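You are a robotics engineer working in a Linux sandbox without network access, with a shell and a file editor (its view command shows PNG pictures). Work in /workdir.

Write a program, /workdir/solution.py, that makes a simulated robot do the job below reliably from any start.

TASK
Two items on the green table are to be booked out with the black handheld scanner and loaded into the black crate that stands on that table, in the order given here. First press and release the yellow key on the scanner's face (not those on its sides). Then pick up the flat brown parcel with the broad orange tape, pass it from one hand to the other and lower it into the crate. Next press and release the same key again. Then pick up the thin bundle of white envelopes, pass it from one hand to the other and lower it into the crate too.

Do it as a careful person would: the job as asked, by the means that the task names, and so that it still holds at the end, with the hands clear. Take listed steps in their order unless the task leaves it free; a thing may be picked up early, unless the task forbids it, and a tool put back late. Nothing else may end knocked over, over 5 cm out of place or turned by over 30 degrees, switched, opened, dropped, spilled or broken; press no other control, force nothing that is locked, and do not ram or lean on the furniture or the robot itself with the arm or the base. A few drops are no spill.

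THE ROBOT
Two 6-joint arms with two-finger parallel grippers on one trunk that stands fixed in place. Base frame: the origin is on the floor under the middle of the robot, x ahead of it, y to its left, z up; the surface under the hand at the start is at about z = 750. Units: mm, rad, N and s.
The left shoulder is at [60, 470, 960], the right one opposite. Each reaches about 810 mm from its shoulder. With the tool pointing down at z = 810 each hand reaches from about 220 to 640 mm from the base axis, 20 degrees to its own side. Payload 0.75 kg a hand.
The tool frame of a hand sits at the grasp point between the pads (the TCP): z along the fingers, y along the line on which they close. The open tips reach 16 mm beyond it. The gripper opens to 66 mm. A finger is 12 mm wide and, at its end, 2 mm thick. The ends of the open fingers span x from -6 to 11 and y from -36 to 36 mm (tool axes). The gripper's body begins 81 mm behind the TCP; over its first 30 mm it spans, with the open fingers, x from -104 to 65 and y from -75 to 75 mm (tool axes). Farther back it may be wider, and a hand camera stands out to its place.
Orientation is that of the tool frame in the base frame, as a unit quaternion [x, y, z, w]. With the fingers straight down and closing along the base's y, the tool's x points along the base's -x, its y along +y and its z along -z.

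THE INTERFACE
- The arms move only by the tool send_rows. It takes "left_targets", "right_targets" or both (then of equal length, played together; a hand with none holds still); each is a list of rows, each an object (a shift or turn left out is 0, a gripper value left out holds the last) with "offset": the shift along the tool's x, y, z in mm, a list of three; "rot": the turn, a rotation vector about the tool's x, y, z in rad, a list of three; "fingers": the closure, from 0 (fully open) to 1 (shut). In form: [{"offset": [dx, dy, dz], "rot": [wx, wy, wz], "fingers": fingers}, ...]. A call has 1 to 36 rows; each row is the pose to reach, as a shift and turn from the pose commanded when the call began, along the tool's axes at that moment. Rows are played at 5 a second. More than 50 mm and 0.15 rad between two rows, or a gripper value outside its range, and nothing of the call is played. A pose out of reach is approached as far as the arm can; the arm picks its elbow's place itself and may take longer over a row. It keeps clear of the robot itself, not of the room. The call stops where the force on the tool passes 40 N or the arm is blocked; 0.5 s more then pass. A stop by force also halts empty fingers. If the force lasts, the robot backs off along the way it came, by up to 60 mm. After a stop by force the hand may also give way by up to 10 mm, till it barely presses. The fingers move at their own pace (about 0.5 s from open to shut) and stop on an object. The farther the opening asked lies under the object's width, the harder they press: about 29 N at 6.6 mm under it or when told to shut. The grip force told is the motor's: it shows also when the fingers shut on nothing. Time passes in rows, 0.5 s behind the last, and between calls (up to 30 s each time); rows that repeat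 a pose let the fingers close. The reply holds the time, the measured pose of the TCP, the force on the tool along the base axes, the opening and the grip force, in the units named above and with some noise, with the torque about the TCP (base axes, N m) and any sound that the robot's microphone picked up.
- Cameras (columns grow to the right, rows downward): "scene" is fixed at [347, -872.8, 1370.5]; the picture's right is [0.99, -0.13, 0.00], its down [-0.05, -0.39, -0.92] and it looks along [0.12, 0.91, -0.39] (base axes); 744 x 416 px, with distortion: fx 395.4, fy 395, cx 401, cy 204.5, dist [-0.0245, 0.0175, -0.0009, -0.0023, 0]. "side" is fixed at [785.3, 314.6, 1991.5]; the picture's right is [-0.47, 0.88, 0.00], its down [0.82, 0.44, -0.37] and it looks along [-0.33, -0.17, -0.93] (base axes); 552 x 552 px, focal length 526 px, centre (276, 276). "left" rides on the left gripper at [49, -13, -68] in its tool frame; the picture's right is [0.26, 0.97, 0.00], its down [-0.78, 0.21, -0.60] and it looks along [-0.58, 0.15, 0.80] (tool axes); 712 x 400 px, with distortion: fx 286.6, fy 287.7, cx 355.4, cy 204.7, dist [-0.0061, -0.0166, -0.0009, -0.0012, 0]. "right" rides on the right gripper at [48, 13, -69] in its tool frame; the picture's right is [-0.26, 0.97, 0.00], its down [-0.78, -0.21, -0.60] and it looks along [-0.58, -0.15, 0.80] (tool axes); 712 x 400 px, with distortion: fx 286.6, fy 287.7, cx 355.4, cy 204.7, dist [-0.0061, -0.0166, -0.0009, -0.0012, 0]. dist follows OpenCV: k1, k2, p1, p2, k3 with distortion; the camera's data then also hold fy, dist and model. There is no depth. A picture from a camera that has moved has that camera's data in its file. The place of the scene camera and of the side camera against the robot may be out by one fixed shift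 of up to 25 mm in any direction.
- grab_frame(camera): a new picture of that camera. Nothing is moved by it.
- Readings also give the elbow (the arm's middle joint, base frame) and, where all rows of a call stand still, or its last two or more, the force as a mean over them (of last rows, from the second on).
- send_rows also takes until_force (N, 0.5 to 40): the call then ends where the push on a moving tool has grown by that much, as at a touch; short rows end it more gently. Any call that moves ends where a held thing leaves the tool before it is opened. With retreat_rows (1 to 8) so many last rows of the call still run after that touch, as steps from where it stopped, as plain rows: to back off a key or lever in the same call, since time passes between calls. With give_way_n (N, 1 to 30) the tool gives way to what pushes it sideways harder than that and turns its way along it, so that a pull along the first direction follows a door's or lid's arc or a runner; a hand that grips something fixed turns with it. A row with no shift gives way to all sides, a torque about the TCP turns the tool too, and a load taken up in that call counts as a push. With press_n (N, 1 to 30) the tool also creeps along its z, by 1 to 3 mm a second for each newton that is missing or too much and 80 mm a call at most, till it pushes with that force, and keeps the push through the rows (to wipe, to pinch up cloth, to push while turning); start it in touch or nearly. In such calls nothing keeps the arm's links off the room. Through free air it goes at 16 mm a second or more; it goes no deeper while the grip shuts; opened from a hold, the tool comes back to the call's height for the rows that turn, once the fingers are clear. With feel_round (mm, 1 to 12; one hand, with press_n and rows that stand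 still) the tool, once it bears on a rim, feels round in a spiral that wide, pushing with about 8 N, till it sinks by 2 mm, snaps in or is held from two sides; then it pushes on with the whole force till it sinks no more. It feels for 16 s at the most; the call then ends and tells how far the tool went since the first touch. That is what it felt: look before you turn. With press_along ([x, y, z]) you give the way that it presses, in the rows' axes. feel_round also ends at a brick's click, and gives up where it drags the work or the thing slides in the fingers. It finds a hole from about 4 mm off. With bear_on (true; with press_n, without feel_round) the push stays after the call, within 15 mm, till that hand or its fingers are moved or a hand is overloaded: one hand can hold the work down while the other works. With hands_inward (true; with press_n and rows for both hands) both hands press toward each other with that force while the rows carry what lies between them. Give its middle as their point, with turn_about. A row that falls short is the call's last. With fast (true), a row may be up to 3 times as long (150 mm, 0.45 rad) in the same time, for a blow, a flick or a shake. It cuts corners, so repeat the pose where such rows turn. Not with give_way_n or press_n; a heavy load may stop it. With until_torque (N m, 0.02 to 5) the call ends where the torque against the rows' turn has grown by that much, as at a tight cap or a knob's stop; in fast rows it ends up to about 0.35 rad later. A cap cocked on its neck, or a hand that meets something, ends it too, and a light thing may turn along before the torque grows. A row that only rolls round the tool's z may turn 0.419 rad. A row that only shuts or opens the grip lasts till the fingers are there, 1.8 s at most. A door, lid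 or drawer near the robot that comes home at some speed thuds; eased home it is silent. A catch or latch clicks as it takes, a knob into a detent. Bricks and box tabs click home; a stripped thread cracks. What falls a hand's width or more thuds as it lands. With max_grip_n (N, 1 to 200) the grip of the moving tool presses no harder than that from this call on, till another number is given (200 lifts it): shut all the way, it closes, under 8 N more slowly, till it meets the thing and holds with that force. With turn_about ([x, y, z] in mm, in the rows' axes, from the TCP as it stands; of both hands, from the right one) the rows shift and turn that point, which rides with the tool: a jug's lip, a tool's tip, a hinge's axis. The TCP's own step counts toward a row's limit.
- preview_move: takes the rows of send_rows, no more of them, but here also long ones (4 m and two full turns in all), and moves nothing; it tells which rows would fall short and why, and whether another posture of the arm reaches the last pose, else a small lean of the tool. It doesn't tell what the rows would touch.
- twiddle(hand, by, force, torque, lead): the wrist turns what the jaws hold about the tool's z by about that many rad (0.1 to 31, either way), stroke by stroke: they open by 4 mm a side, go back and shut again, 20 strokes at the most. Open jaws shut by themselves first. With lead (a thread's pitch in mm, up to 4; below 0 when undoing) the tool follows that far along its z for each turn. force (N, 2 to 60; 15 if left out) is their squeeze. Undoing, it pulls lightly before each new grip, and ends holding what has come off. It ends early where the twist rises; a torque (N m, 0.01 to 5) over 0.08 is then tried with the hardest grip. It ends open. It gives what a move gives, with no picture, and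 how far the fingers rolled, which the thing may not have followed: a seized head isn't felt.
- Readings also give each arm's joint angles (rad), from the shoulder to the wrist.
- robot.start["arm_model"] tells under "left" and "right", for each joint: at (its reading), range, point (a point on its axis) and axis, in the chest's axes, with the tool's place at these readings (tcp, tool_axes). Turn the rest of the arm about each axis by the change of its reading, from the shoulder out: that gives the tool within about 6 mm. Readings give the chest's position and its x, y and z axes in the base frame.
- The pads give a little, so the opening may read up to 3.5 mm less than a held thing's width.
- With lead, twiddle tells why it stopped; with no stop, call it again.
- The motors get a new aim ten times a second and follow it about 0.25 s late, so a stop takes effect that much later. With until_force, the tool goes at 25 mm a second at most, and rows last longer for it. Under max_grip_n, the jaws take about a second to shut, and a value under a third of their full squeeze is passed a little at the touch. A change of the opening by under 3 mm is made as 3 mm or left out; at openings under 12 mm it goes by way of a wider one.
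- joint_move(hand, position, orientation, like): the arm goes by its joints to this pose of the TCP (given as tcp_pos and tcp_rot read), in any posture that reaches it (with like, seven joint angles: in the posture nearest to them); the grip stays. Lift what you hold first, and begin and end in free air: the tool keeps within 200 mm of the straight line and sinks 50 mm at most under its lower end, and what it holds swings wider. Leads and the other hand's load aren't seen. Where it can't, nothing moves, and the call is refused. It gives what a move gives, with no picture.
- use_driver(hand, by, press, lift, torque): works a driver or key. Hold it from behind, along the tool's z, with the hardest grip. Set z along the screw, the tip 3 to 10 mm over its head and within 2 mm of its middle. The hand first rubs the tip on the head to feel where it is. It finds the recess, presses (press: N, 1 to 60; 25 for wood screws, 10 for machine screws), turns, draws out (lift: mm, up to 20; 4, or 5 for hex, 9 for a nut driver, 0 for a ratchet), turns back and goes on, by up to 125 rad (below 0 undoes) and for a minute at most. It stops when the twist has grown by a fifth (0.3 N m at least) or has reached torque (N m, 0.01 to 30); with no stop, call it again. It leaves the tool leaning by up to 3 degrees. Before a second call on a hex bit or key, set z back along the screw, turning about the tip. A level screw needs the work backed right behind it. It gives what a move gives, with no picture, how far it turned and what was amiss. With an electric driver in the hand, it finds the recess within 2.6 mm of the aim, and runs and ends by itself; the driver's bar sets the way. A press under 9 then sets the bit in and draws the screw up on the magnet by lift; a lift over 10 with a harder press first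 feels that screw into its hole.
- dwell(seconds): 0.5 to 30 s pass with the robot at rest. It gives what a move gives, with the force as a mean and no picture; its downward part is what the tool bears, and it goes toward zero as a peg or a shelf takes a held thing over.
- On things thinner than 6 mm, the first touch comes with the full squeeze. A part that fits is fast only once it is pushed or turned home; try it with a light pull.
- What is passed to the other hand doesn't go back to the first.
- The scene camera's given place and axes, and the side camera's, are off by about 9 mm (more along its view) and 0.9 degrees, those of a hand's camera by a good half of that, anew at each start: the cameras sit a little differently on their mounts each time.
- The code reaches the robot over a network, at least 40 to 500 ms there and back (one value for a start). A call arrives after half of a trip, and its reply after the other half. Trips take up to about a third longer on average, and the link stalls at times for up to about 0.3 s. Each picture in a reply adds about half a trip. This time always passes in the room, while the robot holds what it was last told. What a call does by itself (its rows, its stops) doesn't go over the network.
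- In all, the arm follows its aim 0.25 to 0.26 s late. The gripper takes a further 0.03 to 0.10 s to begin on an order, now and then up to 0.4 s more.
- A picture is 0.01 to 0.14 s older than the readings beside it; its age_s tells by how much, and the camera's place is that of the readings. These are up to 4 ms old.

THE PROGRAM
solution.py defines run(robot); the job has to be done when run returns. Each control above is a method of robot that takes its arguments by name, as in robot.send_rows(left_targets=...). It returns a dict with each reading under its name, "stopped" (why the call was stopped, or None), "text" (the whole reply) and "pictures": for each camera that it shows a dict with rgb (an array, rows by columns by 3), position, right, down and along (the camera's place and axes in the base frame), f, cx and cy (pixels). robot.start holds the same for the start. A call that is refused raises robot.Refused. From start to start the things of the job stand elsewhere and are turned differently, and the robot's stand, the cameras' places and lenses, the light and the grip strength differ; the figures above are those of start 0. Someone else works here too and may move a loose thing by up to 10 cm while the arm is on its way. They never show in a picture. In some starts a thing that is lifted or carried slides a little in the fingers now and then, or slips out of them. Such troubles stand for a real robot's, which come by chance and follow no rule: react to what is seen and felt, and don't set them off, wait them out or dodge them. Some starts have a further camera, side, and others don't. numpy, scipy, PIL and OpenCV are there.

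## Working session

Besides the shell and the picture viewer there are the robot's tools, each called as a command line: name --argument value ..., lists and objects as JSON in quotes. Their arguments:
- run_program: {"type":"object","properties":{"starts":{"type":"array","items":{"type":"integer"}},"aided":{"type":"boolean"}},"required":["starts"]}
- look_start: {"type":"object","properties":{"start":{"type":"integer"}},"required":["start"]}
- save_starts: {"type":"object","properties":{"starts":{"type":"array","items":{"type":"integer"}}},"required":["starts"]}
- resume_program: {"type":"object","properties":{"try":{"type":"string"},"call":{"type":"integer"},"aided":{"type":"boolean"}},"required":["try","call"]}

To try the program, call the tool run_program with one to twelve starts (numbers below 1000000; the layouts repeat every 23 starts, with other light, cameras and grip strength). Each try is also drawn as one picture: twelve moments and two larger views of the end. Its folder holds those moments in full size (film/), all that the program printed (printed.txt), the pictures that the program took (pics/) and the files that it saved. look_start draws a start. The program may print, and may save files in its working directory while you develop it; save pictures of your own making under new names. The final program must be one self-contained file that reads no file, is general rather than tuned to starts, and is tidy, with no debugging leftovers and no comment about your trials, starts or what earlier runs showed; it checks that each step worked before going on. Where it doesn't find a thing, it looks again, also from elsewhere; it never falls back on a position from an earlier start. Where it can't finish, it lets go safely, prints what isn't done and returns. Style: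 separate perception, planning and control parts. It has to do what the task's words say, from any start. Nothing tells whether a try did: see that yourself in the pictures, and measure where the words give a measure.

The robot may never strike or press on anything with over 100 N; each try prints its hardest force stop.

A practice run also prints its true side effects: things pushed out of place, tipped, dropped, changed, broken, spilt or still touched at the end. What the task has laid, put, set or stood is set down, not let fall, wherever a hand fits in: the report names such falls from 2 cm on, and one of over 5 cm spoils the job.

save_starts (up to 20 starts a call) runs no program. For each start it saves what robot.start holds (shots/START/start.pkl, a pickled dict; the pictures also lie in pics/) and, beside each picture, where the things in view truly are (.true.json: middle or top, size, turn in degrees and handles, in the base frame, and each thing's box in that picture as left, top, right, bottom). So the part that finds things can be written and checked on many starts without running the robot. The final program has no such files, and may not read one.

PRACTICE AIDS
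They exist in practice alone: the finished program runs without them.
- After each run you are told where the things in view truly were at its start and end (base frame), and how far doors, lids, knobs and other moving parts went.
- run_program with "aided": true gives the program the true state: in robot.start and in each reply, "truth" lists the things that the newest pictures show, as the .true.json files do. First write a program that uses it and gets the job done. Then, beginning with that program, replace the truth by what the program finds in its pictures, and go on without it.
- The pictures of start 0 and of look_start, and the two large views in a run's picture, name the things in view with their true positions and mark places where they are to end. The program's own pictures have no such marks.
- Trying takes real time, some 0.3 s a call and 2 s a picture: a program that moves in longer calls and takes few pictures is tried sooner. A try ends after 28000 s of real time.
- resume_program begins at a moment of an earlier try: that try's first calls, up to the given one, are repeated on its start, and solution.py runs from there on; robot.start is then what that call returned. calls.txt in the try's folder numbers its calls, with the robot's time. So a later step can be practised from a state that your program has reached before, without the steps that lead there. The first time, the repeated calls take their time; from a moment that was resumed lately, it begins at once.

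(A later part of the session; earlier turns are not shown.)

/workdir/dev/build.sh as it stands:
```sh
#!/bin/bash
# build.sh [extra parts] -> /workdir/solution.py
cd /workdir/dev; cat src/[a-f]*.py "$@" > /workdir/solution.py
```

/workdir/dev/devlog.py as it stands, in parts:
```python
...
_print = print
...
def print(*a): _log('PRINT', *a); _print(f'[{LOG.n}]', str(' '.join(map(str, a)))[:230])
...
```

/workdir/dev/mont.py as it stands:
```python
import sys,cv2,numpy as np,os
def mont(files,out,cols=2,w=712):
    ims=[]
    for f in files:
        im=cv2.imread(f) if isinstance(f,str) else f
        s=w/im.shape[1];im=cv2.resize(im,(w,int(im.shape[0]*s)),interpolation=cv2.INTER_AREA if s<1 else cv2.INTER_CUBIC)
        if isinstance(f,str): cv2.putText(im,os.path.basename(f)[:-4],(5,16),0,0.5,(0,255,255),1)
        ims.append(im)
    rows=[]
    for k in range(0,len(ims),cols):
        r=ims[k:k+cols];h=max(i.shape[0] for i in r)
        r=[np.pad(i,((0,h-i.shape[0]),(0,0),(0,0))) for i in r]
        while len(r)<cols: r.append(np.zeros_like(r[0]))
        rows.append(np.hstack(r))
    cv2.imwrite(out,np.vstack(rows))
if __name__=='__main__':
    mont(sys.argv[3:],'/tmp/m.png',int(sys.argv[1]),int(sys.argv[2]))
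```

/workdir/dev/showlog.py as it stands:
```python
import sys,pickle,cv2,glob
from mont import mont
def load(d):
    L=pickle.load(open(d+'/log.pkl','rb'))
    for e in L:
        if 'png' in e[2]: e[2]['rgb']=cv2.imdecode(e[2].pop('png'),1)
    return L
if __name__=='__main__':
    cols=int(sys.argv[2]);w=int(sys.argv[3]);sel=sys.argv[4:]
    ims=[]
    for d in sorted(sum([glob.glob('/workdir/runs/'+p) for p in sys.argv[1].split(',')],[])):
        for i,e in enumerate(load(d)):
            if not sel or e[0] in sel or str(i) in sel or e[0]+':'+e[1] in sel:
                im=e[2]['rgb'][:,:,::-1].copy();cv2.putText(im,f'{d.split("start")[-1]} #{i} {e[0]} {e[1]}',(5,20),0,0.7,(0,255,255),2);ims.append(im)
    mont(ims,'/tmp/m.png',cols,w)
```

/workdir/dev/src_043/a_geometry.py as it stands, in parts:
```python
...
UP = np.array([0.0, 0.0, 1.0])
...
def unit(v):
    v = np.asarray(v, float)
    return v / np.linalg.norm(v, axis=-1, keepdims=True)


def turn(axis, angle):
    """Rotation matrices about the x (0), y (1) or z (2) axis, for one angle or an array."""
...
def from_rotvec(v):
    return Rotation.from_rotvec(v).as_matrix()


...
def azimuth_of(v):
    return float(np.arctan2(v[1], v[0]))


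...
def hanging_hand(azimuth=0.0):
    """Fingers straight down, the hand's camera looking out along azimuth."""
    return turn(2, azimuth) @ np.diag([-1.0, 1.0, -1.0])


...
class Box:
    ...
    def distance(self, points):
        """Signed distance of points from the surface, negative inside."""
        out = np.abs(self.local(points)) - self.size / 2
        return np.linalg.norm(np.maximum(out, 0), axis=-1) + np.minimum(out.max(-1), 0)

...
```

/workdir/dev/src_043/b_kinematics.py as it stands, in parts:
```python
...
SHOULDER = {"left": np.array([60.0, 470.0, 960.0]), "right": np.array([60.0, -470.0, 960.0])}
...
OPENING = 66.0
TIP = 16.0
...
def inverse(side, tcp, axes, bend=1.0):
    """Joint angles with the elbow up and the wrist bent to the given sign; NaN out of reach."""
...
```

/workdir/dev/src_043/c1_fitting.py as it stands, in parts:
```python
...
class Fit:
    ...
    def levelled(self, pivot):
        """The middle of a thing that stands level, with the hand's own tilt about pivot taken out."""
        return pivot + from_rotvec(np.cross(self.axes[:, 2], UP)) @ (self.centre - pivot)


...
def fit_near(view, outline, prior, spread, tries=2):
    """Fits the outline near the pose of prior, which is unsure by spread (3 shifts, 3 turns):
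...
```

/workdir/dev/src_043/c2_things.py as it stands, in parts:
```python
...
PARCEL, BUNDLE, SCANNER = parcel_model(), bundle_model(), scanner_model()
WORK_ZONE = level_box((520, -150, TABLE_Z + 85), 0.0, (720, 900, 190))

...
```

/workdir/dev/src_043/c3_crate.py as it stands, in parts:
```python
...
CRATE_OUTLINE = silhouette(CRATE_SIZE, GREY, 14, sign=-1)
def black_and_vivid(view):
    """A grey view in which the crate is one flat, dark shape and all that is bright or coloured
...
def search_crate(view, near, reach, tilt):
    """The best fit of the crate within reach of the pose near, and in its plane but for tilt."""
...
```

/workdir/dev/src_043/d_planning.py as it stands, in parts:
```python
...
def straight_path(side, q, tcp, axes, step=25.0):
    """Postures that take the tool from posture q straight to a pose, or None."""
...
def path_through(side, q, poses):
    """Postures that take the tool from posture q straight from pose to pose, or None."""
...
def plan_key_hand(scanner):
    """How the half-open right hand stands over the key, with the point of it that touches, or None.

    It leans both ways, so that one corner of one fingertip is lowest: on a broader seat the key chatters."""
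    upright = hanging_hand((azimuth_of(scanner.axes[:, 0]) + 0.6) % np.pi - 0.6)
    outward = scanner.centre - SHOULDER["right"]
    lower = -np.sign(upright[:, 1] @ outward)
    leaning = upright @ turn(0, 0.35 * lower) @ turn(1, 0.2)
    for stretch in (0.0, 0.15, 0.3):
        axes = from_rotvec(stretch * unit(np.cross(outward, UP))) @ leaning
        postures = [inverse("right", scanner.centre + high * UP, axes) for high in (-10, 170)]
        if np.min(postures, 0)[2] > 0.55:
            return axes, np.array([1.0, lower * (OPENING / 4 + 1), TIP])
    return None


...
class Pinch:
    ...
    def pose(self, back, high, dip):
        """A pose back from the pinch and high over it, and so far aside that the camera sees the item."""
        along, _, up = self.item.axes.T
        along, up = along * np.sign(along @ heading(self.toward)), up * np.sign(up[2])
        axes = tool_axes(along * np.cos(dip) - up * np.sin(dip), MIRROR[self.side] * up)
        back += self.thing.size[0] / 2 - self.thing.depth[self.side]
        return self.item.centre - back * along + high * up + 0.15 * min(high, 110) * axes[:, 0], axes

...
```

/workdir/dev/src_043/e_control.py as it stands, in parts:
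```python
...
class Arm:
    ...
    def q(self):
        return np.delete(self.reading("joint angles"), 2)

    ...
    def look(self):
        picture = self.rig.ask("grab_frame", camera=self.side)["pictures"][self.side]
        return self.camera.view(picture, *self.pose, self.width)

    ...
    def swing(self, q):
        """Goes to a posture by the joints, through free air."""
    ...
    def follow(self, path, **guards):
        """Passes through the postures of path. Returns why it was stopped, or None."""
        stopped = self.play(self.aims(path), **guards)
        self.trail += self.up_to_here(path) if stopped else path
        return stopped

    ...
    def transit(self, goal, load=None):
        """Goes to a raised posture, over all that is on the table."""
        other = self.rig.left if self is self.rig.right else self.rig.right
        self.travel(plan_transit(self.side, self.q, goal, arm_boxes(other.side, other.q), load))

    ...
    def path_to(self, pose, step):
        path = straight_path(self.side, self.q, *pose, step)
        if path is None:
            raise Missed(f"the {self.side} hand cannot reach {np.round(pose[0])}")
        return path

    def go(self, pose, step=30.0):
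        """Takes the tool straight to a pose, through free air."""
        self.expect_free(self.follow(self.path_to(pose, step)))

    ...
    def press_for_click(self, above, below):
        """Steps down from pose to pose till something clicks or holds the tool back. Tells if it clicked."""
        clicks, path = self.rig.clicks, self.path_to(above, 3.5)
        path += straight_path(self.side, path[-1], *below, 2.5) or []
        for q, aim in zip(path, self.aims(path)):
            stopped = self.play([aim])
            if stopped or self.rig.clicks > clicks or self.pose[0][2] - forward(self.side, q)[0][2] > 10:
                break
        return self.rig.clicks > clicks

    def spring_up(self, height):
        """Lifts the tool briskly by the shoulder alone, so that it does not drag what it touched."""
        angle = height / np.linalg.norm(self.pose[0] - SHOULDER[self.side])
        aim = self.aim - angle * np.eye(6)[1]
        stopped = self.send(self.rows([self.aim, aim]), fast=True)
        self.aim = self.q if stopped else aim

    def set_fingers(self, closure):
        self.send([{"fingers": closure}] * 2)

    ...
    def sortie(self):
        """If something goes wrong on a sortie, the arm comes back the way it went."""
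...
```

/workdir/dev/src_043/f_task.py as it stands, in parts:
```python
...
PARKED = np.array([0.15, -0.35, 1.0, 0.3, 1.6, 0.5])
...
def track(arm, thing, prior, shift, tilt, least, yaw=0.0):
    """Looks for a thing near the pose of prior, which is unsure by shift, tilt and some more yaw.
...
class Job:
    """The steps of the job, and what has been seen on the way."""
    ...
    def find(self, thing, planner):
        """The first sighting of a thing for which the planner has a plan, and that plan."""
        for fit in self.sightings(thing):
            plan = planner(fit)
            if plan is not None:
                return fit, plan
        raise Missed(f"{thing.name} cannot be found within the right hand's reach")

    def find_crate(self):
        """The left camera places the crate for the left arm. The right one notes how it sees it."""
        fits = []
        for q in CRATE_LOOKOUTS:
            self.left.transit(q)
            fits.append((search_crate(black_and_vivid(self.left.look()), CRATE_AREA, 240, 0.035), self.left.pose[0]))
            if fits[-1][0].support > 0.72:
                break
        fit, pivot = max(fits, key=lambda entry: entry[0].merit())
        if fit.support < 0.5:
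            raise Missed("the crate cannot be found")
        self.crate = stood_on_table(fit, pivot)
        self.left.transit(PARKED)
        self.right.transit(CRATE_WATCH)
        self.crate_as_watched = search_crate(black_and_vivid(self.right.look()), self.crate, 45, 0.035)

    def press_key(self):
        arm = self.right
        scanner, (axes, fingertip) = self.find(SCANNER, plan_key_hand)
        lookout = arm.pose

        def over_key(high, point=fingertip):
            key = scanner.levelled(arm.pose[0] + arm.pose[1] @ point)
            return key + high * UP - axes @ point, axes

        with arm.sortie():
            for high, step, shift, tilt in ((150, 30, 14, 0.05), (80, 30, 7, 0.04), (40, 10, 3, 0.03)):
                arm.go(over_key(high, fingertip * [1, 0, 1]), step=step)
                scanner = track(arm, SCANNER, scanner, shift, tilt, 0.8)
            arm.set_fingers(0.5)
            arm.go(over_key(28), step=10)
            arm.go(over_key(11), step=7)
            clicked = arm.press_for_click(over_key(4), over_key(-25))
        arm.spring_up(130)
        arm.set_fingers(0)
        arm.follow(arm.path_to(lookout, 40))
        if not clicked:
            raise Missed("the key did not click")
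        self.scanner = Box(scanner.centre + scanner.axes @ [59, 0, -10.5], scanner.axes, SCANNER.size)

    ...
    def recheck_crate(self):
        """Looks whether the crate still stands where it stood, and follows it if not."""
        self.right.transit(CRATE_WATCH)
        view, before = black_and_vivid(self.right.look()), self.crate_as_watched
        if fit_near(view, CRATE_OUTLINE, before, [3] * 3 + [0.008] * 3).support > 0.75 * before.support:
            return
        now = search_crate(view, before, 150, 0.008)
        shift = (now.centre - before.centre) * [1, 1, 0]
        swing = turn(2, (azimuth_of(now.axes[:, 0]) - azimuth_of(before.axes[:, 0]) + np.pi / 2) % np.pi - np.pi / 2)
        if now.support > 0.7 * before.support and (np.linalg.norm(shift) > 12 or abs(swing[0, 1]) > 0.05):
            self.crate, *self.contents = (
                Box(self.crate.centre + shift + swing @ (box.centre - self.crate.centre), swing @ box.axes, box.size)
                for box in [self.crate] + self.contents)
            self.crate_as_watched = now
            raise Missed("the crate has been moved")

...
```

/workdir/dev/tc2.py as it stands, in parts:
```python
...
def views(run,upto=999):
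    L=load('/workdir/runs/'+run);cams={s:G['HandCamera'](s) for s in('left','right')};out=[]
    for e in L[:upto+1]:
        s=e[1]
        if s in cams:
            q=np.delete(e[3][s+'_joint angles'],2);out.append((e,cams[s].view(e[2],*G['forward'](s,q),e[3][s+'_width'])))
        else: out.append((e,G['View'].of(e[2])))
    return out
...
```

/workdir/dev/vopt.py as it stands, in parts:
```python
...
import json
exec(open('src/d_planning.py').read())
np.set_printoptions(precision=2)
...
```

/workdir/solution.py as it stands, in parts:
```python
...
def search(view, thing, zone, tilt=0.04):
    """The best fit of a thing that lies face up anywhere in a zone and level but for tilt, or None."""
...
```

View /tmp/m.png

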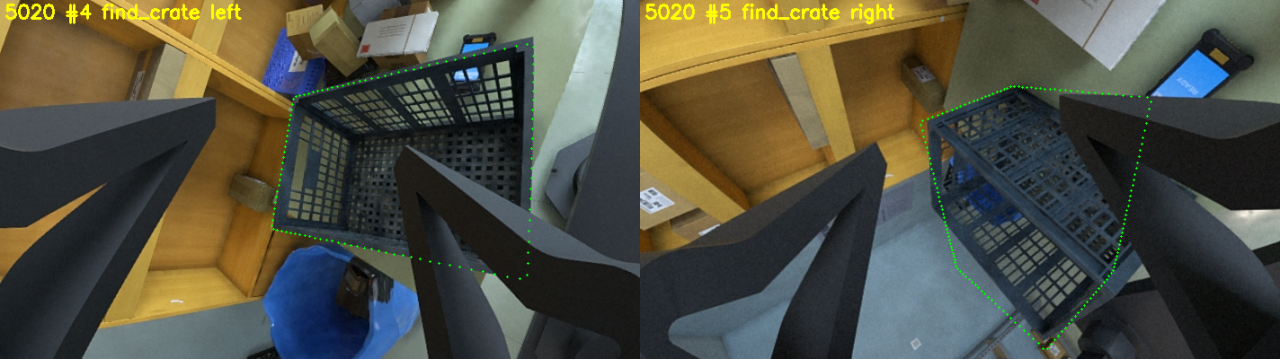

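```bash
cd /workdir/dev; cat > tw.py <<'E'
import sys,glob,os,numpy as np
from tc2 import *
rows=[]
for d in sorted(sum((glob.glob('/workdir/runs/'+g) for g in sys.argv[1:]),[])):
    run=os.path.basename(d);V=views(run,7)
    L=[(e,v) for e,v in V if e[0]=='find_crate' and e[1]=='left'];R=[(e,v) for e,v in V if e[0]=='find_crate' and e[1]=='right']
    if not R: continue
    e=max((x[0] for x in L),key=lambda e:e[6][0][3]**3*e[6][0][4]);_,c,ax,s,se,_=e[6][0]
    crate=G['stood_on_table'](G['Fit'](c,ax,s,se),np.array(e[3]['left_tcp_pos']))
    v=G['black_and_vivid'](R[0][1]);_,c0,ax0,s0,_,_=R[0][0][6][0]
    f=G['fit_near'](v,G['CRATE_OUTLINE'],crate,[30,30,15,.035,.035,.07],tries=4)
    dy=lambda a:(np.degrees(G['azimuth_of'](a[:,0])-crate.yaw)+90)%180-90
    rows.append((s0,f.support))
    if abs(f.support-s0)>0.04 or s0<0.65: print(run,f'old {s0:.2f} {dy(ax0):.0f} new {f.support:.2f} {dy(f.axes):.0f}',np.round(f.centre-crate.centre),np.round(f.centre-c0))
print(len(rows),np.min(rows,0),np.mean(rows,0))
E
python tw.py '03[56]_*' '043_*'
```

```text
035_start2996 old 0.40 -90 new 0.74 -2 [-16. -46. -34.] [  2. -20. -36.]
043_start5014 old 0.62 6 new 0.76 1 [  4. -33. -47.] [ 2. -9.  1.]
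043_start5020 old 0.32 -71 new 0.62 -2 [-11. -32. -34.] [  5.   8. -19.]
36 [0.32144156 0.6226661 ] [0.80928283 0.82945865]
```

```bash
cd /workdir/dev; python - <<'E'
p='src/f_task.py'; s=open(p).read()
s=s.replace("""        self.crate_as_watched = search_crate(black_and_vivid(self.right.look()), self.crate, 45, 0.035)
""","""        self.crate_as_watched = fit_near(black_and_vivid(self.right.look()), CRATE_OUTLINE, self.crate,
                                         [30, 30, 25, 0.035, 0.035, 0.07], tries=6)
""").replace("""        if now.support > 0.7 * before.support and (np.linalg.norm(shift) > 12 or abs(swing[0, 1]) > 0.05):
""","""        if now.support > max(0.7 * before.support, 0.5) and (np.linalg.norm(shift) > 12 or abs(swing[0, 1]) > 0.05):
""")
open(p,'w').write(s)
E
cat > t_key6.py <<'E'

def _plan(scanner, lx, ly):
    upright = hanging_hand((azimuth_of(scanner.axes[:, 0]) + 0.6) % np.pi - 0.6)
    outward = scanner.centre - SHOULDER["right"]
    lower = -np.sign(upright[:, 1] @ outward)
    leaning = upright @ turn(0, lx * lower) @ turn(1, ly)
    for stretch in (0.0, 0.15, 0.3):
        axes = from_rotvec(stretch * unit(np.cross(outward, UP))) @ leaning
        postures = [inverse("right", scanner.centre + high * UP, axes) for high in (-10, 170)]
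        if np.min(postures, 0)[2] > 0.55:
            return axes, np.array([1.0 if ly > 0 else 7.0, lower * (OPENING / 4 + 1), TIP])
def _do(self):
    arm = self.right; res = {}; rnd = np.random.default_rng(1)
    for block in range(BLOCKS):
      for style in STYLES:
        scanner, (axes, tip) = self.find(SCANNER, lambda s: _plan(s, *style[:2]))
        lookout = arm.pose; off = np.zeros(3)
        def over_key(high, point=tip):
            key = scanner.levelled(arm.pose[0] + arm.pose[1] @ point)
            return key + off + high * UP - axes @ point, axes
        try:
          with arm.sortie():
            for high, step, shift, tilt in ((150, 30, 14, 0.05), (80, 30, 7, 0.04), (40, 10, 3, 0.03)):
                arm.go(over_key(high, tip * [1, 0, 1]), step=step)
                scanner = track(arm, SCANNER, scanner, shift, tilt, 0.8)
        except Missed as m: _print(style, m); continue
        arm.set_fingers(0.5)
        for rep in range(REPS):
            off = rnd.uniform(-1, 1, 3)
            path = list(path_through('right', arm.q, [over_key(45), over_key(25)])[1:])
            path += straight_path('right', path[-1], *over_key(8), 7)
            c0 = self.rig.clicks
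            if len(style) == 2:
                arm.follow(path + straight_path('right', path[-1], *over_key(-12), 5))
            else:
                arm.follow(path); style[2](arm, over_key)
            c1 = self.rig.clicks
            arm.spring_up(110)
            res.setdefault(style, []).append(f"{c1 - c0}{self.rig.clicks - c1}")
        arm.set_fingers(0); arm.follow(arm.path_to(lookout, 40)); del LOG.log[9:]
    from collections import Counter
    for k in res: _print(k[:2], *(k[2].__name__,) if len(k) > 2 else (), ' '.join(f'{a}x{n}' for a, n in sorted(Counter(res[k]).items())), end=' | ')
    arm.transit(PARKED)
Job.steps = lambda self: [('keys', _do, self)]
ATTEMPTS = 1
STYLES, BLOCKS, REPS = [(0.35, 0.2), (0.62, 0.2), (0.35, 0.45), (0.55, 0.42), (0.45, -0.3), (0.15, 0.25)], 3, 20
E
cat > tk6.py <<'E'
from mock import *
import types;mod=types.ModuleType('sol');sys.modules['sol']=mod;G=mod.__dict__
exec(''.join(open(f).read() for f in sorted(glob.glob('/workdir/dev/src/[a-f]*.py')))+open('t_key6.py').read(),G)
lb=G['level_box']
for o in ([0,0,0],[0,-50,0],[-50,50,0],[-50,-50,0],[0,50,0]):
    o=np.array(o,float)
    obs={'env':lb(o+[666,-120,848],0,[222,112,14]),'par':lb(o+[380,-350,890],np.pi/2,[204,108,31]),'up':lb(o+[380,-350,812],0,[85,85,125]),'big':lb(o+[658,-388,988],-1.152,[200,190,120]),'sq':lb(o+[646,-374,839],-1.047,[150,168,178]),'tab':G['TABLE']}
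    sc=G['Fit'](o+[460,-139,771],G['turn'](2,np.pi/2),1,1)
    for st in G['STYLES']:
        r=G['_plan'](sc,*st)
        if r is None: print(o,st,None);continue
        ax,tip=r;q=G['inverse']('right',sc.centre-ax@tip,ax);c,rad=G['arm_balls']('right',q)
        print(o[:2],st,{k:int((b.distance(c[:-4])-rad[:-4]).min()) for k,b in obs.items()},np.round(q[[2,4]],2))
E
python tk6.py | head -18
```

```text
[0. 0.] (0.35, 0.2) {'env': 37, 'par': 59, 'up': 119, 'big': 176, 'sq': 183, 'tab': 55} [1.34 0.99]
[0. 0.] (0.62, 0.2) {'env': 62, 'par': 60, 'up': 118, 'big': 191, 'sq': 197, 'tab': 39} [1.54 0.85]
[0. 0.] (0.35, 0.45) {'env': 35, 'par': 84, 'up': 144, 'big': 198, 'sq': 206, 'tab': 50} [1.05 1.34]
[0. 0.] (0.55, 0.42) {'env': 53, 'par': 81, 'up': 140, 'big': 205, 'sq': 213, 'tab': 39} [1.25 1.19]
[0. 0.] (0.45, -0.3) {'env': 46, 'par': 31, 'up': 83, 'big': 155, 'sq': 151, 'tab': 50} [1.78 0.25]
[0. 0.] (0.15, 0.25) {'env': 20, 'par': 68, 'up': 128, 'big': 172, 'sq': 178, 'tab': 64} [1.09 1.24]
[  0. -50.] (0.35, 0.2) {'env': 37, 'par': 59, 'up': 119, 'big': 176, 'sq': 183, 'tab': 55} [1.54 0.87]
[  0. -50.] (0.62, 0.2) {'env': 62, 'par': 60, 'up': 118, 'big': 191, 'sq': 197, 'tab': 39} [1.73 0.75]
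[  0. -50.] (0.35, 0.45) {'env': 35, 'par': 84, 'up': 144, 'big': 198, 'sq': 206, 'tab': 50} [1.31 1.2 ]
[  0. -50.] (0.55, 0.42) {'env': 53, 'par': 81, 'up': 140, 'big': 205, 'sq': 213, 'tab': 39} [1.49 1.06]
[  0. -50.] (0.45, -0.3) {'env': 46, 'par': 31, 'up': 83, 'big': 155, 'sq': 151, 'tab': 50} [1.92 0.18]
[  0. -50.] (0.15, 0.25) {'env': 20, 'par': 68, 'up': 128, 'big': 172, 'sq': 178, 'tab': 64} [1.33 1.12]
[-50.  50.] (0.35, 0.2) {'env': 37, 'par': 59, 'up': 119, 'big': 176, 'sq': 183, 'tab': 55} [1.29 1.06]
[-50.  50.] (0.62, 0.2) {'env': 62, 'par': 60, 'up': 118, 'big': 191, 'sq': 197, 'tab': 39} [1.46 0.96]
[-50.  50.] (0.35, 0.45) {'env': 35, 'par': 84, 'up': 144, 'big': 198, 'sq': 206, 'tab': 50} [0.96 1.44]
[-50.  50.] (0.55, 0.42) {'env': 53, 'par': 81, 'up': 140, 'big': 205, 'sq': 213, 'tab': 39} [1.15 1.3 ]
[-50.  50.] (0.45, -0.3) {'env': 46, 'par': 31, 'up': 83, 'big': 155, 'sq': 151, 'tab': 50} [1.78 0.29]
[-50.  50.] (0.15, 0.25) {'env': 20, 'par': 68, 'up': 128, 'big': 172, 'sq': 178, 'tab': 64} [1.06 1.29]
```

```bash
cd /workdir/dev; sed -i 's/(0.45, -0.3)/(0.8, 0.3)/' t_key6.py; python tk6.py | grep "0.8, 0.3"; ./build.sh devlog.py t_key6.py; python -c "import ast;ast.parse(open('/workdir/solution.py').read())"
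```

```text
[0. 0.] (0.8, 0.3) {'env': 78, 'par': 71, 'up': 128, 'big': 211, 'sq': 214, 'tab': 26} [1.52 0.99]
[  0. -50.] (0.8, 0.3) {'env': 78, 'par': 71, 'up': 128, 'big': 211, 'sq': 214, 'tab': 26} [1.73 0.9 ]
[-50.  50.] (0.8, 0.3) {'env': 78, 'par': 71, 'up': 128, 'big': 211, 'sq': 214, 'tab': 26} [1.42 1.11]
[-50. -50.] (0.8, 0.3) {'env': 78, 'par': 71, 'up': 128, 'big': 211, 'sq': 214, 'tab': 26} [1.86 0.93]
[ 0. 50.] (0.8, 0.3) {'env': 78, 'par': 71, 'up': 128, 'big': 211, 'sq': 214, 'tab': 26} [1.28 1.09]
```

run_program --starts '[2020,2022,4020,5015]' --aided false

```text
start 2020: the program ran to its end; ended at 1684 s after 923 calls; force stops 3, the hardest at 40 N; side effects: scanner was pushed out of place; parcel printed was pushed out of place; envelope bundle was dropped, not set down; bundle of envelopes was let fall 7 cm into its place; picture: runs/044_start2020/film.png
truly, at the start (base frame, mm): front scan key middle [460.0, -189.0, 770.0], slid to -0.0 (shut 0.0, open 1.0); orange-taped parcel middle [380.0, -400.0, 890.0], turned -90.0 degrees; upper black crate middle [608.0, 316.0, 901.0], turned -169.0 degrees; bundle of envelopes middle [666.0, -170.0, 848.0], turned 0.0 degrees; small upright parcel middle [380.0, -400.0, 812.0], turned -90.0 degrees; big parcel middle [658.0, -438.0, 988.0], turned -66.0 degrees
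truly, at the end (base frame, mm): front scan key middle [551.0, -124.0, 770.0], slid to -0.0 (shut 0.0, open 1.0); orange-taped parcel middle [380.0, -400.0, 890.0], turned -90.0 degrees; upper black crate middle [608.0, 316.0, 901.0], turned -169.0 degrees; bundle of envelopes middle [702.0, -65.0, 774.0], turned -4.0 degrees
truly, parts that move: front scan key slides from 0 (shut) to 1 (open) mm: -0 at the start, -0 to 1.4 on the way, -0 at the end; left scan key slides from 0 (shut) to 1 (open) mm: -0 at the start, -0 to -0 on the way, -0 at the end
(0.35, 0.2) 10x59 20x1 | (0.62, 0.2) 00x7 10x33 20x17 30x3 | (0.35, 0.45) 10x56 11x2 20x1 30x1 | (0.55, 0.42) 10x16 20x25 30x17 40x2 | (0.8, 0.3) 00x55 20x5 | (0.15, 0.25) 10x57 11x1 20x2 |

start 2022: the program ran to its end; ended at 1705 s after 923 calls; force stops 3, the hardest at 40 N; side effects: scanner was pushed out of place; picture: runs/044_start2022/film.png
truly, at the start (base frame, mm): front scan key middle [460.0, -139.0, 770.0], slid to -0.0 (shut 0.0, open 1.0); orange-taped parcel middle [380.0, -350.0, 890.0], turned -90.0 degrees; upper black crate middle [606.0, 356.0, 901.0], turned 173.0 degrees; bundle of envelopes middle [666.0, -120.0, 848.0], turned 0.0 degrees; small upright parcel middle [380.0, -350.0, 812.0], turned -90.0 degrees; big parcel middle [658.0, -388.0, 988.0], turned -66.0 degrees
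truly, at the end (base frame, mm): front scan key middle [520.0, -37.0, 770.0], slid to -0.0 (shut 0.0, open 1.0); orange-taped parcel middle [380.0, -350.0, 890.0], turned -90.0 degrees; upper black crate middle [606.0, 356.0, 901.0], turned 173.0 degrees; bundle of envelopes middle [666.0, -120.0, 848.0], turned 0.0 degrees
truly, parts that move: front scan key slides from 0 (shut) to 1 (open) mm: -0 at the start, -0 to 1.4 on the way, -0 at the end; left scan key slides from 0 (shut) to 1 (open) mm: -0 at the start, -0 to -0 on the way, -0 at the end
(0.35, 0.2) 10x57 20x3 | (0.62, 0.2) 10x42 20x17 40x1 | (0.35, 0.45) 00x1 10x46 20x10 31x1 40x1 41x1 | (0.55, 0.42) 00x25 01x1 10x10 11x1 20x9 30x6 40x8 | (0.8, 0.3) 00x46 01x1 10x8 20x5 | (0.15, 0.25) 10x53 11x1 20x6 |

start 4020: the program ran to its end; ended at 1634 s after 923 calls; force stops 4, the hardest at 40 N; side effects: parcel printed was pushed out of place; picture: runs/044_start4020/film.png
truly, at the start (base frame, mm): front scan key middle [460.0, -139.0, 770.0], slid to -0.0 (shut 0.0, open 1.0); orange-taped parcel middle [380.0, -350.0, 890.0], turned -90.0 degrees; upper black crate middle [552.0, 323.0, 901.0], turned -103.0 degrees; bundle of envelopes middle [666.0, -120.0, 848.0], turned 0.0 degrees; small upright parcel middle [380.0, -350.0, 812.0], turned -90.0 degrees; big parcel middle [658.0, -388.0, 988.0], turned -66.0 degrees
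truly, at the end (base frame, mm): orange-taped parcel middle [380.0, -350.0, 890.0], turned -90.0 degrees; upper black crate middle [552.0, 323.0, 901.0], turned -103.0 degrees; bundle of envelopes middle [688.0, -85.0, 848.0], turned 0.0 degrees
truly, parts that move: front scan key slides from 0 (shut) to 1 (open) mm: -0 at the start, -0 to 1.3 on the way, -0 at the end; left scan key slides from 0 (shut) to 1 (open) mm: -0 at the start, -0 to -0 on the way, -0 at the end
(0.35, 0.2) 10x59 20x1 | (0.62, 0.2) 00x2 10x50 20x5 21x1 30x1 31x1 | (0.35, 0.45) 10x41 11x7 20x8 21x2 30x2 | (0.55, 0.42) 00x20 10x6 20x13 30x14 31x1 40x5 41x1 | (0.8, 0.3) 00x38 10x20 20x2 | (0.15, 0.25) 10x57 11x1 20x2 |

start 5015: the program ran to its end; ended at 556 s after 265 calls; force stops 1, the hardest at 40 N; side effects: scanner tipped; scanner was pushed out of place; scan key is still touched; scanner does not stay where it was left; picture: runs/044_start5015/film.png
truly, at the start (base frame, mm): front scan key middle [410.0, -89.0, 770.0], slid to -0.0 (shut 0.0, open 1.0); orange-taped parcel middle [330.0, -300.0, 890.0], turned -90.0 degrees; upper black crate middle [573.0, 378.0, 901.0], turned -95.0 degrees; bundle of envelopes middle [616.0, -70.0, 848.0], turned 0.0 degrees; big parcel middle [608.0, -338.0, 988.0], turned -66.0 degrees; small upright parcel middle [330.0, -300.0, 812.0], turned -90.0 degrees
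truly, at the end (base frame, mm): front scan key middle [421.0, -265.0, 1136.0], slid to -0.0 (shut 0.0, open 1.0); orange-taped parcel middle [330.0, -300.0, 890.0], turned -90.0 degrees; upper black crate middle [573.0, 378.0, 901.0], turned -95.0 degrees; bundle of envelopes middle [616.0, -70.0, 848.0], turned 0.0 degrees; handheld scanner middle [480.0, -267.0, 1133.0], turned -97.0 degrees; left scan key middle [495.0, -248.0, 1163.0], slid to -0.0 (shut 0.0, open 1.0); big parcel middle [608.0, -338.0, 988.0], turned -66.0 degrees; small upright parcel middle [330.0, -300.0, 812.0], turned -90.0 degrees; square parcel middle [596.0, -324.0, 839.0], turned -60.0 degrees
truly, parts that move: front scan key slides from 0 (shut) to 1 (open) mm: -0 at the start, -0 to 1.4 on the way, -0 at the end; left scan key slides from 0 (shut) to 1 (open) mm: -0 at the start, -0 to -0 on the way, -0 at the end
[265] Stopped, as the scanner cannot be found within the right hand's reach. Not done: keys.
```

```bash
cd /workdir/runs; grep -n "STOP\|FIT search" 044_start5015/log.txt | cut -c1-170 | head -20; n=$(grep -n "STOP" 044_start5015/log.txt | head -1 | cut -d: -f1); sed -n "$((n-8)),$((n+8))p" 044_start5015/log.txt | cut -c1-190; for d in 044_start2020 044_start2022 044_start4020; do echo $d; awk '/FIT search/{b++} /STOP/{printf "%d ", (b-1)%6}' $d/log.txt; echo; done
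```

```text
4:      FIT search front  sup 1.00 seen 0.99 [ 396.2 -101.4  769.2] yaw 91 up [-0.1 -0.6]
59:      FIT search front  sup 1.00 seen 0.99 [ 393.8 -102.1  778.8] yaw 90 up [0.5 1. ]
87:      STOP stopped in row 11 (right hand): the force on the tool passed its limit at 40 N (the readings are from after the stop); the commanded pose is now the measure
116:      FIT search front  sup 1.00 seen 0.99 [ 398.2 -100.7  770.4] yaw 91 up [-0.1 -0.8]
171:      FIT search front  sup 1.00 seen 0.99 [ 395.4 -102.2  781.1] yaw 91 up [0.5 0.9]
226:      FIT search front  sup 1.00 seen 0.99 [ 396.8 -100.7  776.9] yaw 90 up [0.2 0.8]
281:      FIT search front  sup 0.34 seen 0.99 [ 582.1 -179.   787. ] yaw 145 up [0. 0.]
284:      FIT search front  sup 0.36 seen 0.99 [ 450.1 -331.7  777.4] yaw 56 up [-0.   0.1]
287:      FIT search front  sup 0.39 seen 0.99 [781.4  36.7 844.9] yaw 7 up [-0.1 -0. ]
290:      FIT search front  sup 0.37 seen 0.83 [ 568.2 -134.   755.1] yaw -113 up [-0.1 -0.2]
[71] 145.7 _do send_ r p=[435.2, -74.3, 866.0] F=[-1.9, -1.1, -6.1] w=33.0 
[72] 149.1 _do send_ r p=[420.4, -94.8, 793.5] F=[-9.3, -9.3, 18.3] w=32.3 {'heard': 'click'}
[73] 150.3 _do send_ r p=[432.7, -73.2, 857.7] F=[-1.5, -2.4, -6.1] w=33.0 
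[74] 153.4 _do send_ r p=[426.6, -92.1, 793.6] F=[-11.6, -17.1, 14.3] w=32.0 {'heard': 'click'}
[75] 154.6 _do send_ r p=[439.2, -75.4, 861.8] F=[0.2, 1.9, -6.1] w=33.0 
[76] 157.8 _do send_ r p=[422.7, -91.6, 793.5] F=[-11.8, -16.4, 18.2] w=32.0 {'heard': 'click'}
[77] 159.0 _do send_ r p=[436.1, -73.7, 862.3] F=[-2.3, -2.7, -5.5] w=33.0 
[78] 162.4 _do send_ r p=[423.1, -91.6, 793.4] F=[1.3, 1.2, -0.7] w=32.7 {'stopped': 'stopped in row 11 (right hand): the force on the tool passed its limit at 40 N (the readings are from af
      STOP stopped in row 11 (right hand): the force on the tool passed its limit at 40 N (the readings are from after the stop); the commanded pose is now the measured one
[79] 163.6 _do send_ r p=[436.4, -70.9, 882.5] F=[-1.9, -3.4, -6.2] w=33.0 {'stops so far': '1, the hardest at 40 N'}
[80] 166.7 _do send_ r p=[424.7, -91.7, 794.1] F=[-9.8, -15.8, 7.4] w=33.0 {'heard': 'click', 'stops so far': '1, the hardest at 40 N'}
[81] 167.9 _do send_ r p=[434.6, -73.6, 878.9] F=[10.1, 17.3, -2.6] w=33.0 {'stops so far': '1, the hardest at 40 N'}
[82] 171.0 _do send_ r p=[425.6, -94.5, 794.2] F=[-11.0, -15.7, 7.5] w=33.0 {'heard': 'click, click, click', 'stops so far': '1, the hardest at 40 N'}
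[83] 172.2 _do send_ r p=[436.8, -76.4, 875.2] F=[-0.3, -1.0, -6.2] w=33.0 {'stops so far': '1, the hardest at 40 N'}
[84] 175.4 _do send_ r p=[421.5, -91.5, 794.8] F=[-9.0, -14.8, 7.9] w=33.0 {'stops so far': '1, the hardest at 40 N'}
[85] 176.5 _do send_ r p=[433.1, -74.1, 880.5] F=[6.3, 11.9, -3.8] w=33.0 {'stops so far': '1, the hardest at 40 N'}
[86] 179.7 _do send_ r p=[421.1, -95.5, 794.0] F=[-10.9, -16.6, 11.2] w=32.7 {'heard': 'click', 'stops so far': '1, the hardest at 40 N'}
044_start2020
4 1 1 
044_start2022
2 3 3 
044_start4020
1 3 3 
```

```bash
cd /workdir/dev; sed -i 's/^STYLES, BLOCKS, REPS = .*/STYLES, BLOCKS, REPS = [(0.35, 0.2), (0.35, 0.08), (0.25, 0.12), (0.3, 0.0), (0.17, 0.05), (0.3, -0.1)], 3, 20/; s/1.0 if ly > 0 else 7.0/1.0 if ly > 0.1 else 3.0 if ly > -0.05 else 5.0/' t_key6.py; python tk6.py | tail -12; ./build.sh devlog.py t_key6.py; python -c "import ast;ast.parse(open('/workdir/solution.py').read())"
```

```text
[-50. -50.] (0.35, 0.2) {'env': 37, 'par': 59, 'up': 119, 'big': 176, 'sq': 183, 'tab': 55} [1.72 0.83]
[-50. -50.] (0.35, 0.08) {'env': 37, 'par': 50, 'up': 110, 'big': 169, 'sq': 174, 'tab': 56} [1.8  0.67]
[-50. -50.] (0.25, 0.12) {'env': 28, 'par': 54, 'up': 114, 'big': 166, 'sq': 172, 'tab': 61} [1.71 0.8 ]
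[-50. -50.] (0.3, 0.0) {'env': 33, 'par': 45, 'up': 104, 'big': 161, 'sq': 165, 'tab': 59} [1.82 0.61]
[-50. -50.] (0.17, 0.05) {'env': 22, 'par': 52, 'up': 111, 'big': 159, 'sq': 163, 'tab': 65} [1.69 0.79]
[-50. -50.] (0.3, -0.1) {'env': 33, 'par': 40, 'up': 98, 'big': 157, 'sq': 159, 'tab': 59} [1.88 0.49]
[ 0. 50.] (0.35, 0.2) {'env': 37, 'par': 59, 'up': 119, 'big': 176, 'sq': 183, 'tab': 55} [1.09 1.13]
[ 0. 50.] (0.35, 0.08) {'env': 37, 'par': 50, 'up': 110, 'big': 169, 'sq': 174, 'tab': 56} [1.22 0.96]
[ 0. 50.] (0.25, 0.12) {'env': 28, 'par': 54, 'up': 114, 'big': 166, 'sq': 172, 'tab': 61} [1.08 1.11]
[ 0. 50.] (0.3, 0.0) {'env': 33, 'par': 45, 'up': 104, 'big': 161, 'sq': 165, 'tab': 59} [1.26 0.89]
[ 0. 50.] (0.17, 0.05) {'env': 22, 'par': 52, 'up': 111, 'big': 159, 'sq': 163, 'tab': 65} [1.07 1.1 ]
[ 0. 50.] (0.3, -0.1) {'env': 33, 'par': 40, 'up': 98, 'big': 157, 'sq': 159, 'tab': 59} [1.35 0.76]
```

run_program --starts '[2020,2022,4020,5015]' --aided false

```text
start 2020: the program ran to its end; ended at 1642 s after 920 calls; force stops 0; side effects: none; picture: runs/045_start2020/film.png
truly, at the start (base frame, mm): front scan key middle [460.0, -189.0, 770.0], slid to -0.0 (shut 0.0, open 1.0); orange-taped parcel middle [380.0, -400.0, 890.0], turned -90.0 degrees; upper black crate middle [608.0, 316.0, 901.0], turned -169.0 degrees; bundle of envelopes middle [666.0, -170.0, 848.0], turned 0.0 degrees; small upright parcel middle [380.0, -400.0, 812.0], turned -90.0 degrees; big parcel middle [658.0, -438.0, 988.0], turned -66.0 degrees
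truly, at the end (base frame, mm): front scan key middle [498.0, -169.0, 770.0], slid to -0.0 (shut 0.0, open 1.0); orange-taped parcel middle [380.0, -400.0, 890.0], turned -90.0 degrees; upper black crate middle [608.0, 316.0, 901.0], turned -169.0 degrees; bundle of envelopes middle [669.0, -170.0, 848.0], turned 1.0 degrees
truly, parts that move: front scan key slides from 0 (shut) to 1 (open) mm: -0 at the start, -0 to 1.2 on the way, -0 at the end; left scan key slides from 0 (shut) to 1 (open) mm: -0 at the start, -0 to -0 on the way, -0 at the end
(0.35, 0.2) 10x59 20x1 | (0.35, 0.08) 10x58 11x1 20x1 | (0.25, 0.12) 10x56 11x1 20x3 | (0.3, 0.0) 10x59 11x1 | (0.17, 0.05) 10x57 11x3 | (0.3, -0.1) 10x56 11x2 20x2 |

start 2022: the program ran to its end; ended at 1594 s after 874 calls; force stops 0; side effects: none; picture: runs/045_start2022/film.png
truly, at the start (base frame, mm): front scan key middle [460.0, -139.0, 770.0], slid to -0.0 (shut 0.0, open 1.0); orange-taped parcel middle [380.0, -350.0, 890.0], turned -90.0 degrees; upper black crate middle [606.0, 356.0, 901.0], turned 173.0 degrees; bundle of envelopes middle [666.0, -120.0, 848.0], turned 0.0 degrees; small upright parcel middle [380.0, -350.0, 812.0], turned -90.0 degrees; big parcel middle [658.0, -388.0, 988.0], turned -66.0 degrees
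truly, at the end (base frame, mm): front scan key middle [486.0, -124.0, 770.0], slid to -0.0 (shut 0.0, open 1.0); orange-taped parcel middle [380.0, -350.0, 890.0], turned -90.0 degrees; upper black crate middle [606.0, 356.0, 901.0], turned 173.0 degrees; bundle of envelopes middle [666.0, -120.0, 848.0], turned 0.0 degrees
truly, parts that move: front scan key slides from 0 (shut) to 1 (open) mm: -0 at the start, -0 to 1.2 on the way, -0 at the end; left scan key slides from 0 (shut) to 1 (open) mm: -0 at the start, -0 to -0 on the way, -0 at the end
(0.17, 0.05) the right camera does not show the scanner where expected
(0.35, 0.2) 10x58 20x2 | (0.35, 0.08) 10x57 20x3 | (0.25, 0.12) 10x57 11x2 20x1 | (0.3, 0.0) 10x54 11x4 20x2 | (0.17, 0.05) 10x39 11x1 | (0.3, -0.1) 10x58 11x2 |

start 4020: the program ran to its end; ended at 1604 s after 920 calls; force stops 0; side effects: none; picture: runs/045_start4020/film.png
truly, at the start (base frame, mm): front scan key middle [460.0, -139.0, 770.0], slid to -0.0 (shut 0.0, open 1.0); orange-taped parcel middle [380.0, -350.0, 890.0], turned -90.0 degrees; upper black crate middle [552.0, 323.0, 901.0], turned -103.0 degrees; bundle of envelopes middle [666.0, -120.0, 848.0], turned 0.0 degrees; small upright parcel middle [380.0, -350.0, 812.0], turned -90.0 degrees; big parcel middle [658.0, -388.0, 988.0], turned -66.0 degrees
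truly, at the end (base frame, mm): orange-taped parcel middle [380.0, -350.0, 890.0], turned -90.0 degrees; upper black crate middle [552.0, 323.0, 901.0], turned -103.0 degrees; bundle of envelopes middle [678.0, -116.0, 848.0], turned 1.0 degrees
truly, parts that move: front scan key slides from 0 (shut) to 1 (open) mm: -0 at the start, -0 to 1.2 on the way, -0 at the end; left scan key slides from 0 (shut) to 1 (open) mm: -0 at the start, -0 to -0 on the way, -0 at the end
(0.35, 0.2) 10x60 | (0.35, 0.08) 10x56 20x4 | (0.25, 0.12) 10x58 20x2 | (0.3, 0.0) 10x55 11x1 20x4 | (0.17, 0.05) 10x57 20x3 | (0.3, -0.1) 10x57 20x3 |

start 5015: the program ran to its end; ended at 1941 s after 922 calls; force stops 2, the hardest at 40 N; side effects: scanner was pushed out of place; picture: runs/045_start5015/film.png
truly, at the start (base frame, mm): front scan key middle [410.0, -89.0, 770.0], slid to -0.0 (shut 0.0, open 1.0); orange-taped parcel middle [330.0, -300.0, 890.0], turned -90.0 degrees; upper black crate middle [573.0, 378.0, 901.0], turned -95.0 degrees; bundle of envelopes middle [616.0, -70.0, 848.0], turned 0.0 degrees; big parcel middle [608.0, -338.0, 988.0], turned -66.0 degrees; small upright parcel middle [330.0, -300.0, 812.0], turned -90.0 degrees
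truly, at the end (base frame, mm): front scan key middle [473.0, -40.0, 770.0], slid to -0.0 (shut 0.0, open 1.0); orange-taped parcel middle [330.0, -300.0, 890.0], turned -90.0 degrees; upper black crate middle [573.0, 378.0, 901.0], turned -95.0 degrees; bundle of envelopes middle [640.0, -44.0, 848.0], turned 1.0 degrees
truly, parts that move: front scan key slides from 0 (shut) to 1 (open) mm: -0 at the start, -0 to 1.2 on the way, -0 at the end; left scan key slides from 0 (shut) to 1 (open) mm: -0 at the start, -0 to -0 on the way, -0 at the end
(0.35, 0.2) 10x59 20x1 | (0.35, 0.08) 10x51 11x2 12x1 20x6 | (0.25, 0.12) 01x1 10x58 11x1 | (0.3, 0.0) 10x51 11x7 20x2 | (0.17, 0.05) 10x50 11x8 20x2 | (0.3, -0.1) 00x5 10x50 11x3 20x1 40x1 |
```

```bash
cd /workdir/dev; cat src/a_geometry.py; ./build.sh; python - <<'E'
import ast,re,collections
s=open('/workdir/solution.py').read();t=ast.parse(s)
names=collections.Counter(re.findall(r'[A-Za-z_]\w*',s))
defs=set()
for n in ast.walk(t):
    if isinstance(n,(ast.FunctionDef,ast.ClassDef)): defs.add(n.name)
    if isinstance(n,ast.Name) and isinstance(n.ctx,ast.Store): defs.add(n.id)
    if isinstance(n,ast.Attribute) and isinstance(n.ctx,ast.Store): defs.add(n.attr)
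    if isinstance(n,ast.alias): defs.add((n.asname or n.name).split('.')[0])
print('once:',[d for d in defs if names[d]<2])
for f in ast.walk(t):
    if isinstance(f,ast.FunctionDef):
        st={n.id for n in ast.walk(f) if isinstance(n,ast.Name) and isinstance(n.ctx,ast.Store)}|{a.arg for a in f.args.args}
        ld={n.id for n in ast.walk(f) if isinstance(n,ast.Name) and isinstance(n.ctx,ast.Load)}
        u=st-ld-{'_','self','cls'}
        if u: print(f.name,u)
print('lines',s.count('\n'),'long',[i+1 for i,l in enumerate(s.split('\n')) if len(l)>120])
print([l for l in s.split('\n') if re.search(r'open\(|pickle|truth|start \d|trial|debug',l)])
E
```

```text
"""Books a parcel and a bundle of envelopes out with a scanner and loads them into a crate.

The right hand presses the key and picks each item up by its overhanging end. The left hand
takes it by the other end, sets its foot on the crate's floor and guides it over.
Lengths are in mm and angles in rad, in the robot's base frame unless noted.
"""
from contextlib import contextmanager
from dataclasses import dataclass, replace
from itertools import product

import cv2
import numpy as np
from scipy.spatial.transform import Rotation

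# ======================================================================================
# Geometry
# ======================================================================================

UP = np.array([0.0, 0.0, 1.0])
TABLE_Z = 750.0
RANDOM = np.random.default_rng(0)


class Trouble(Exception):
    """A step did not work and cannot be put right."""


class Missed(Trouble):
    """One try at a step did not work."""


def unit(v):
    v = np.asarray(v, float)
    return v / np.linalg.norm(v, axis=-1, keepdims=True)


def turn(axis, angle):
    """Rotation matrices about the x (0), y (1) or z (2) axis, for one angle or an array."""
    angle = np.asarray(angle, float)
    i, j = (axis + 1) % 3, (axis + 2) % 3
    m = np.zeros(angle.shape + (3, 3))
    m[..., axis, axis] = 1.0
    m[..., i, i] = m[..., j, j] = np.cos(angle)
    m[..., j, i] = np.sin(angle)
    m[..., i, j] = -m[..., j, i]
    return m


def from_rotvec(v):
    return Rotation.from_rotvec(v).as_matrix()


def to_rotvec(m):
    return Rotation.from_matrix(m).as_rotvec()


def heading(azimuth):
    return np.stack([np.cos(azimuth), np.sin(azimuth), np.zeros_like(azimuth, float)], -1)


def azimuth_of(v):
    return float(np.arctan2(v[1], v[0]))


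def tool_axes(z, y):
    """The orientation with the fingers along z that closes as nearly as it can along y."""
    z = unit(z)
    x = unit(np.cross(y, z))
    return np.stack([x, np.cross(z, x), z], -1)


def flat_hand(azimuth, dip, upper=1.0):
    """Jaws one above the other, pointing along azimuth and dip below the horizontal.

    upper is the sign of the tool's y on the side of the upper finger."""
    dip = np.asarray(dip, float)[..., None]
    return tool_axes(heading(azimuth) * np.cos(dip) - UP * np.sin(dip), upper * UP)


def hanging_hand(azimuth=0.0):
    """Fingers straight down, the hand's camera looking out along azimuth."""
    return turn(2, azimuth) @ np.diag([-1.0, 1.0, -1.0])


@dataclass
class Box:
    """A cuboid: its middle, its axes (as columns) and its size along them."""
    centre: np.ndarray
    axes: np.ndarray
    size: np.ndarray

    def world(self, points):
        return self.centre + np.asarray(points, float) @ self.axes.T

    def local(self, points):
        return (np.asarray(points, float) - self.centre) @ self.axes

    def distance(self, points):
        """Signed distance of points from the surface, negative inside."""
        out = np.abs(self.local(points)) - self.size / 2
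        return np.linalg.norm(np.maximum(out, 0), axis=-1) + np.minimum(out.max(-1), 0)

    @property
    def yaw(self):
        return azimuth_of(self.axes[:, 0])

    @property
    def top(self):
        return self.centre[2] + np.abs(self.axes[2]) @ self.size / 2


def level_box(centre, yaw, size):
    return Box(np.array(centre, float), turn(2, yaw), np.array(size, float))


once: ['__add__', 'run']
lines 1442 long []
[]
```

```bash
cd /workdir/dev; python - <<'E'
def sub(p,*pairs):
    s=open(p).read()
    for a,b in pairs:
        assert s.count(a)==1,a
        s=s.replace(a,b)
    open(p,'w').write(s)
sub('src/d_planning.py',("It leans both ways, so that one corner of one fingertip is lowest: on a broader seat the key chatters.","It leans both ways, so that only one corner of one fingertip meets the key."))
sub('src/e_control.py',("till something clicks or holds the tool back. Tells if it clicked.","till something clicks or holds the tool back."),
("                break\n        return self.rig.clicks > clicks\n","                break\n"))
sub('src/f_task.py',("        lookout = arm.pose\n","        lookout, clicks = arm.pose, self.rig.clicks\n"),
("            clicked = arm.press_for_click(","            arm.press_for_click("),
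("        if not clicked:\n","        if self.rig.clicks == clicks:\n"),
("scanner.axes @ [59, 0, -10.5]","scanner.axes @ KEY_TO_MIDDLE"))
sub('src/c2_things.py',("WORK_ZONE = ","KEY_TO_MIDDLE = np.array([59.0, 0.0, -10.5])\nWORK_ZONE = "))
E
timeout 500 python mock2.py 3 17 2>&1 | grep -v "CLOSE right \(scanner\|table\)" | cut -c1-200; ./build.sh devlog.py; python -c "import ast;ast.parse(open('/workdir/solution.py').read())"
```

```text
start 3
start 17
```

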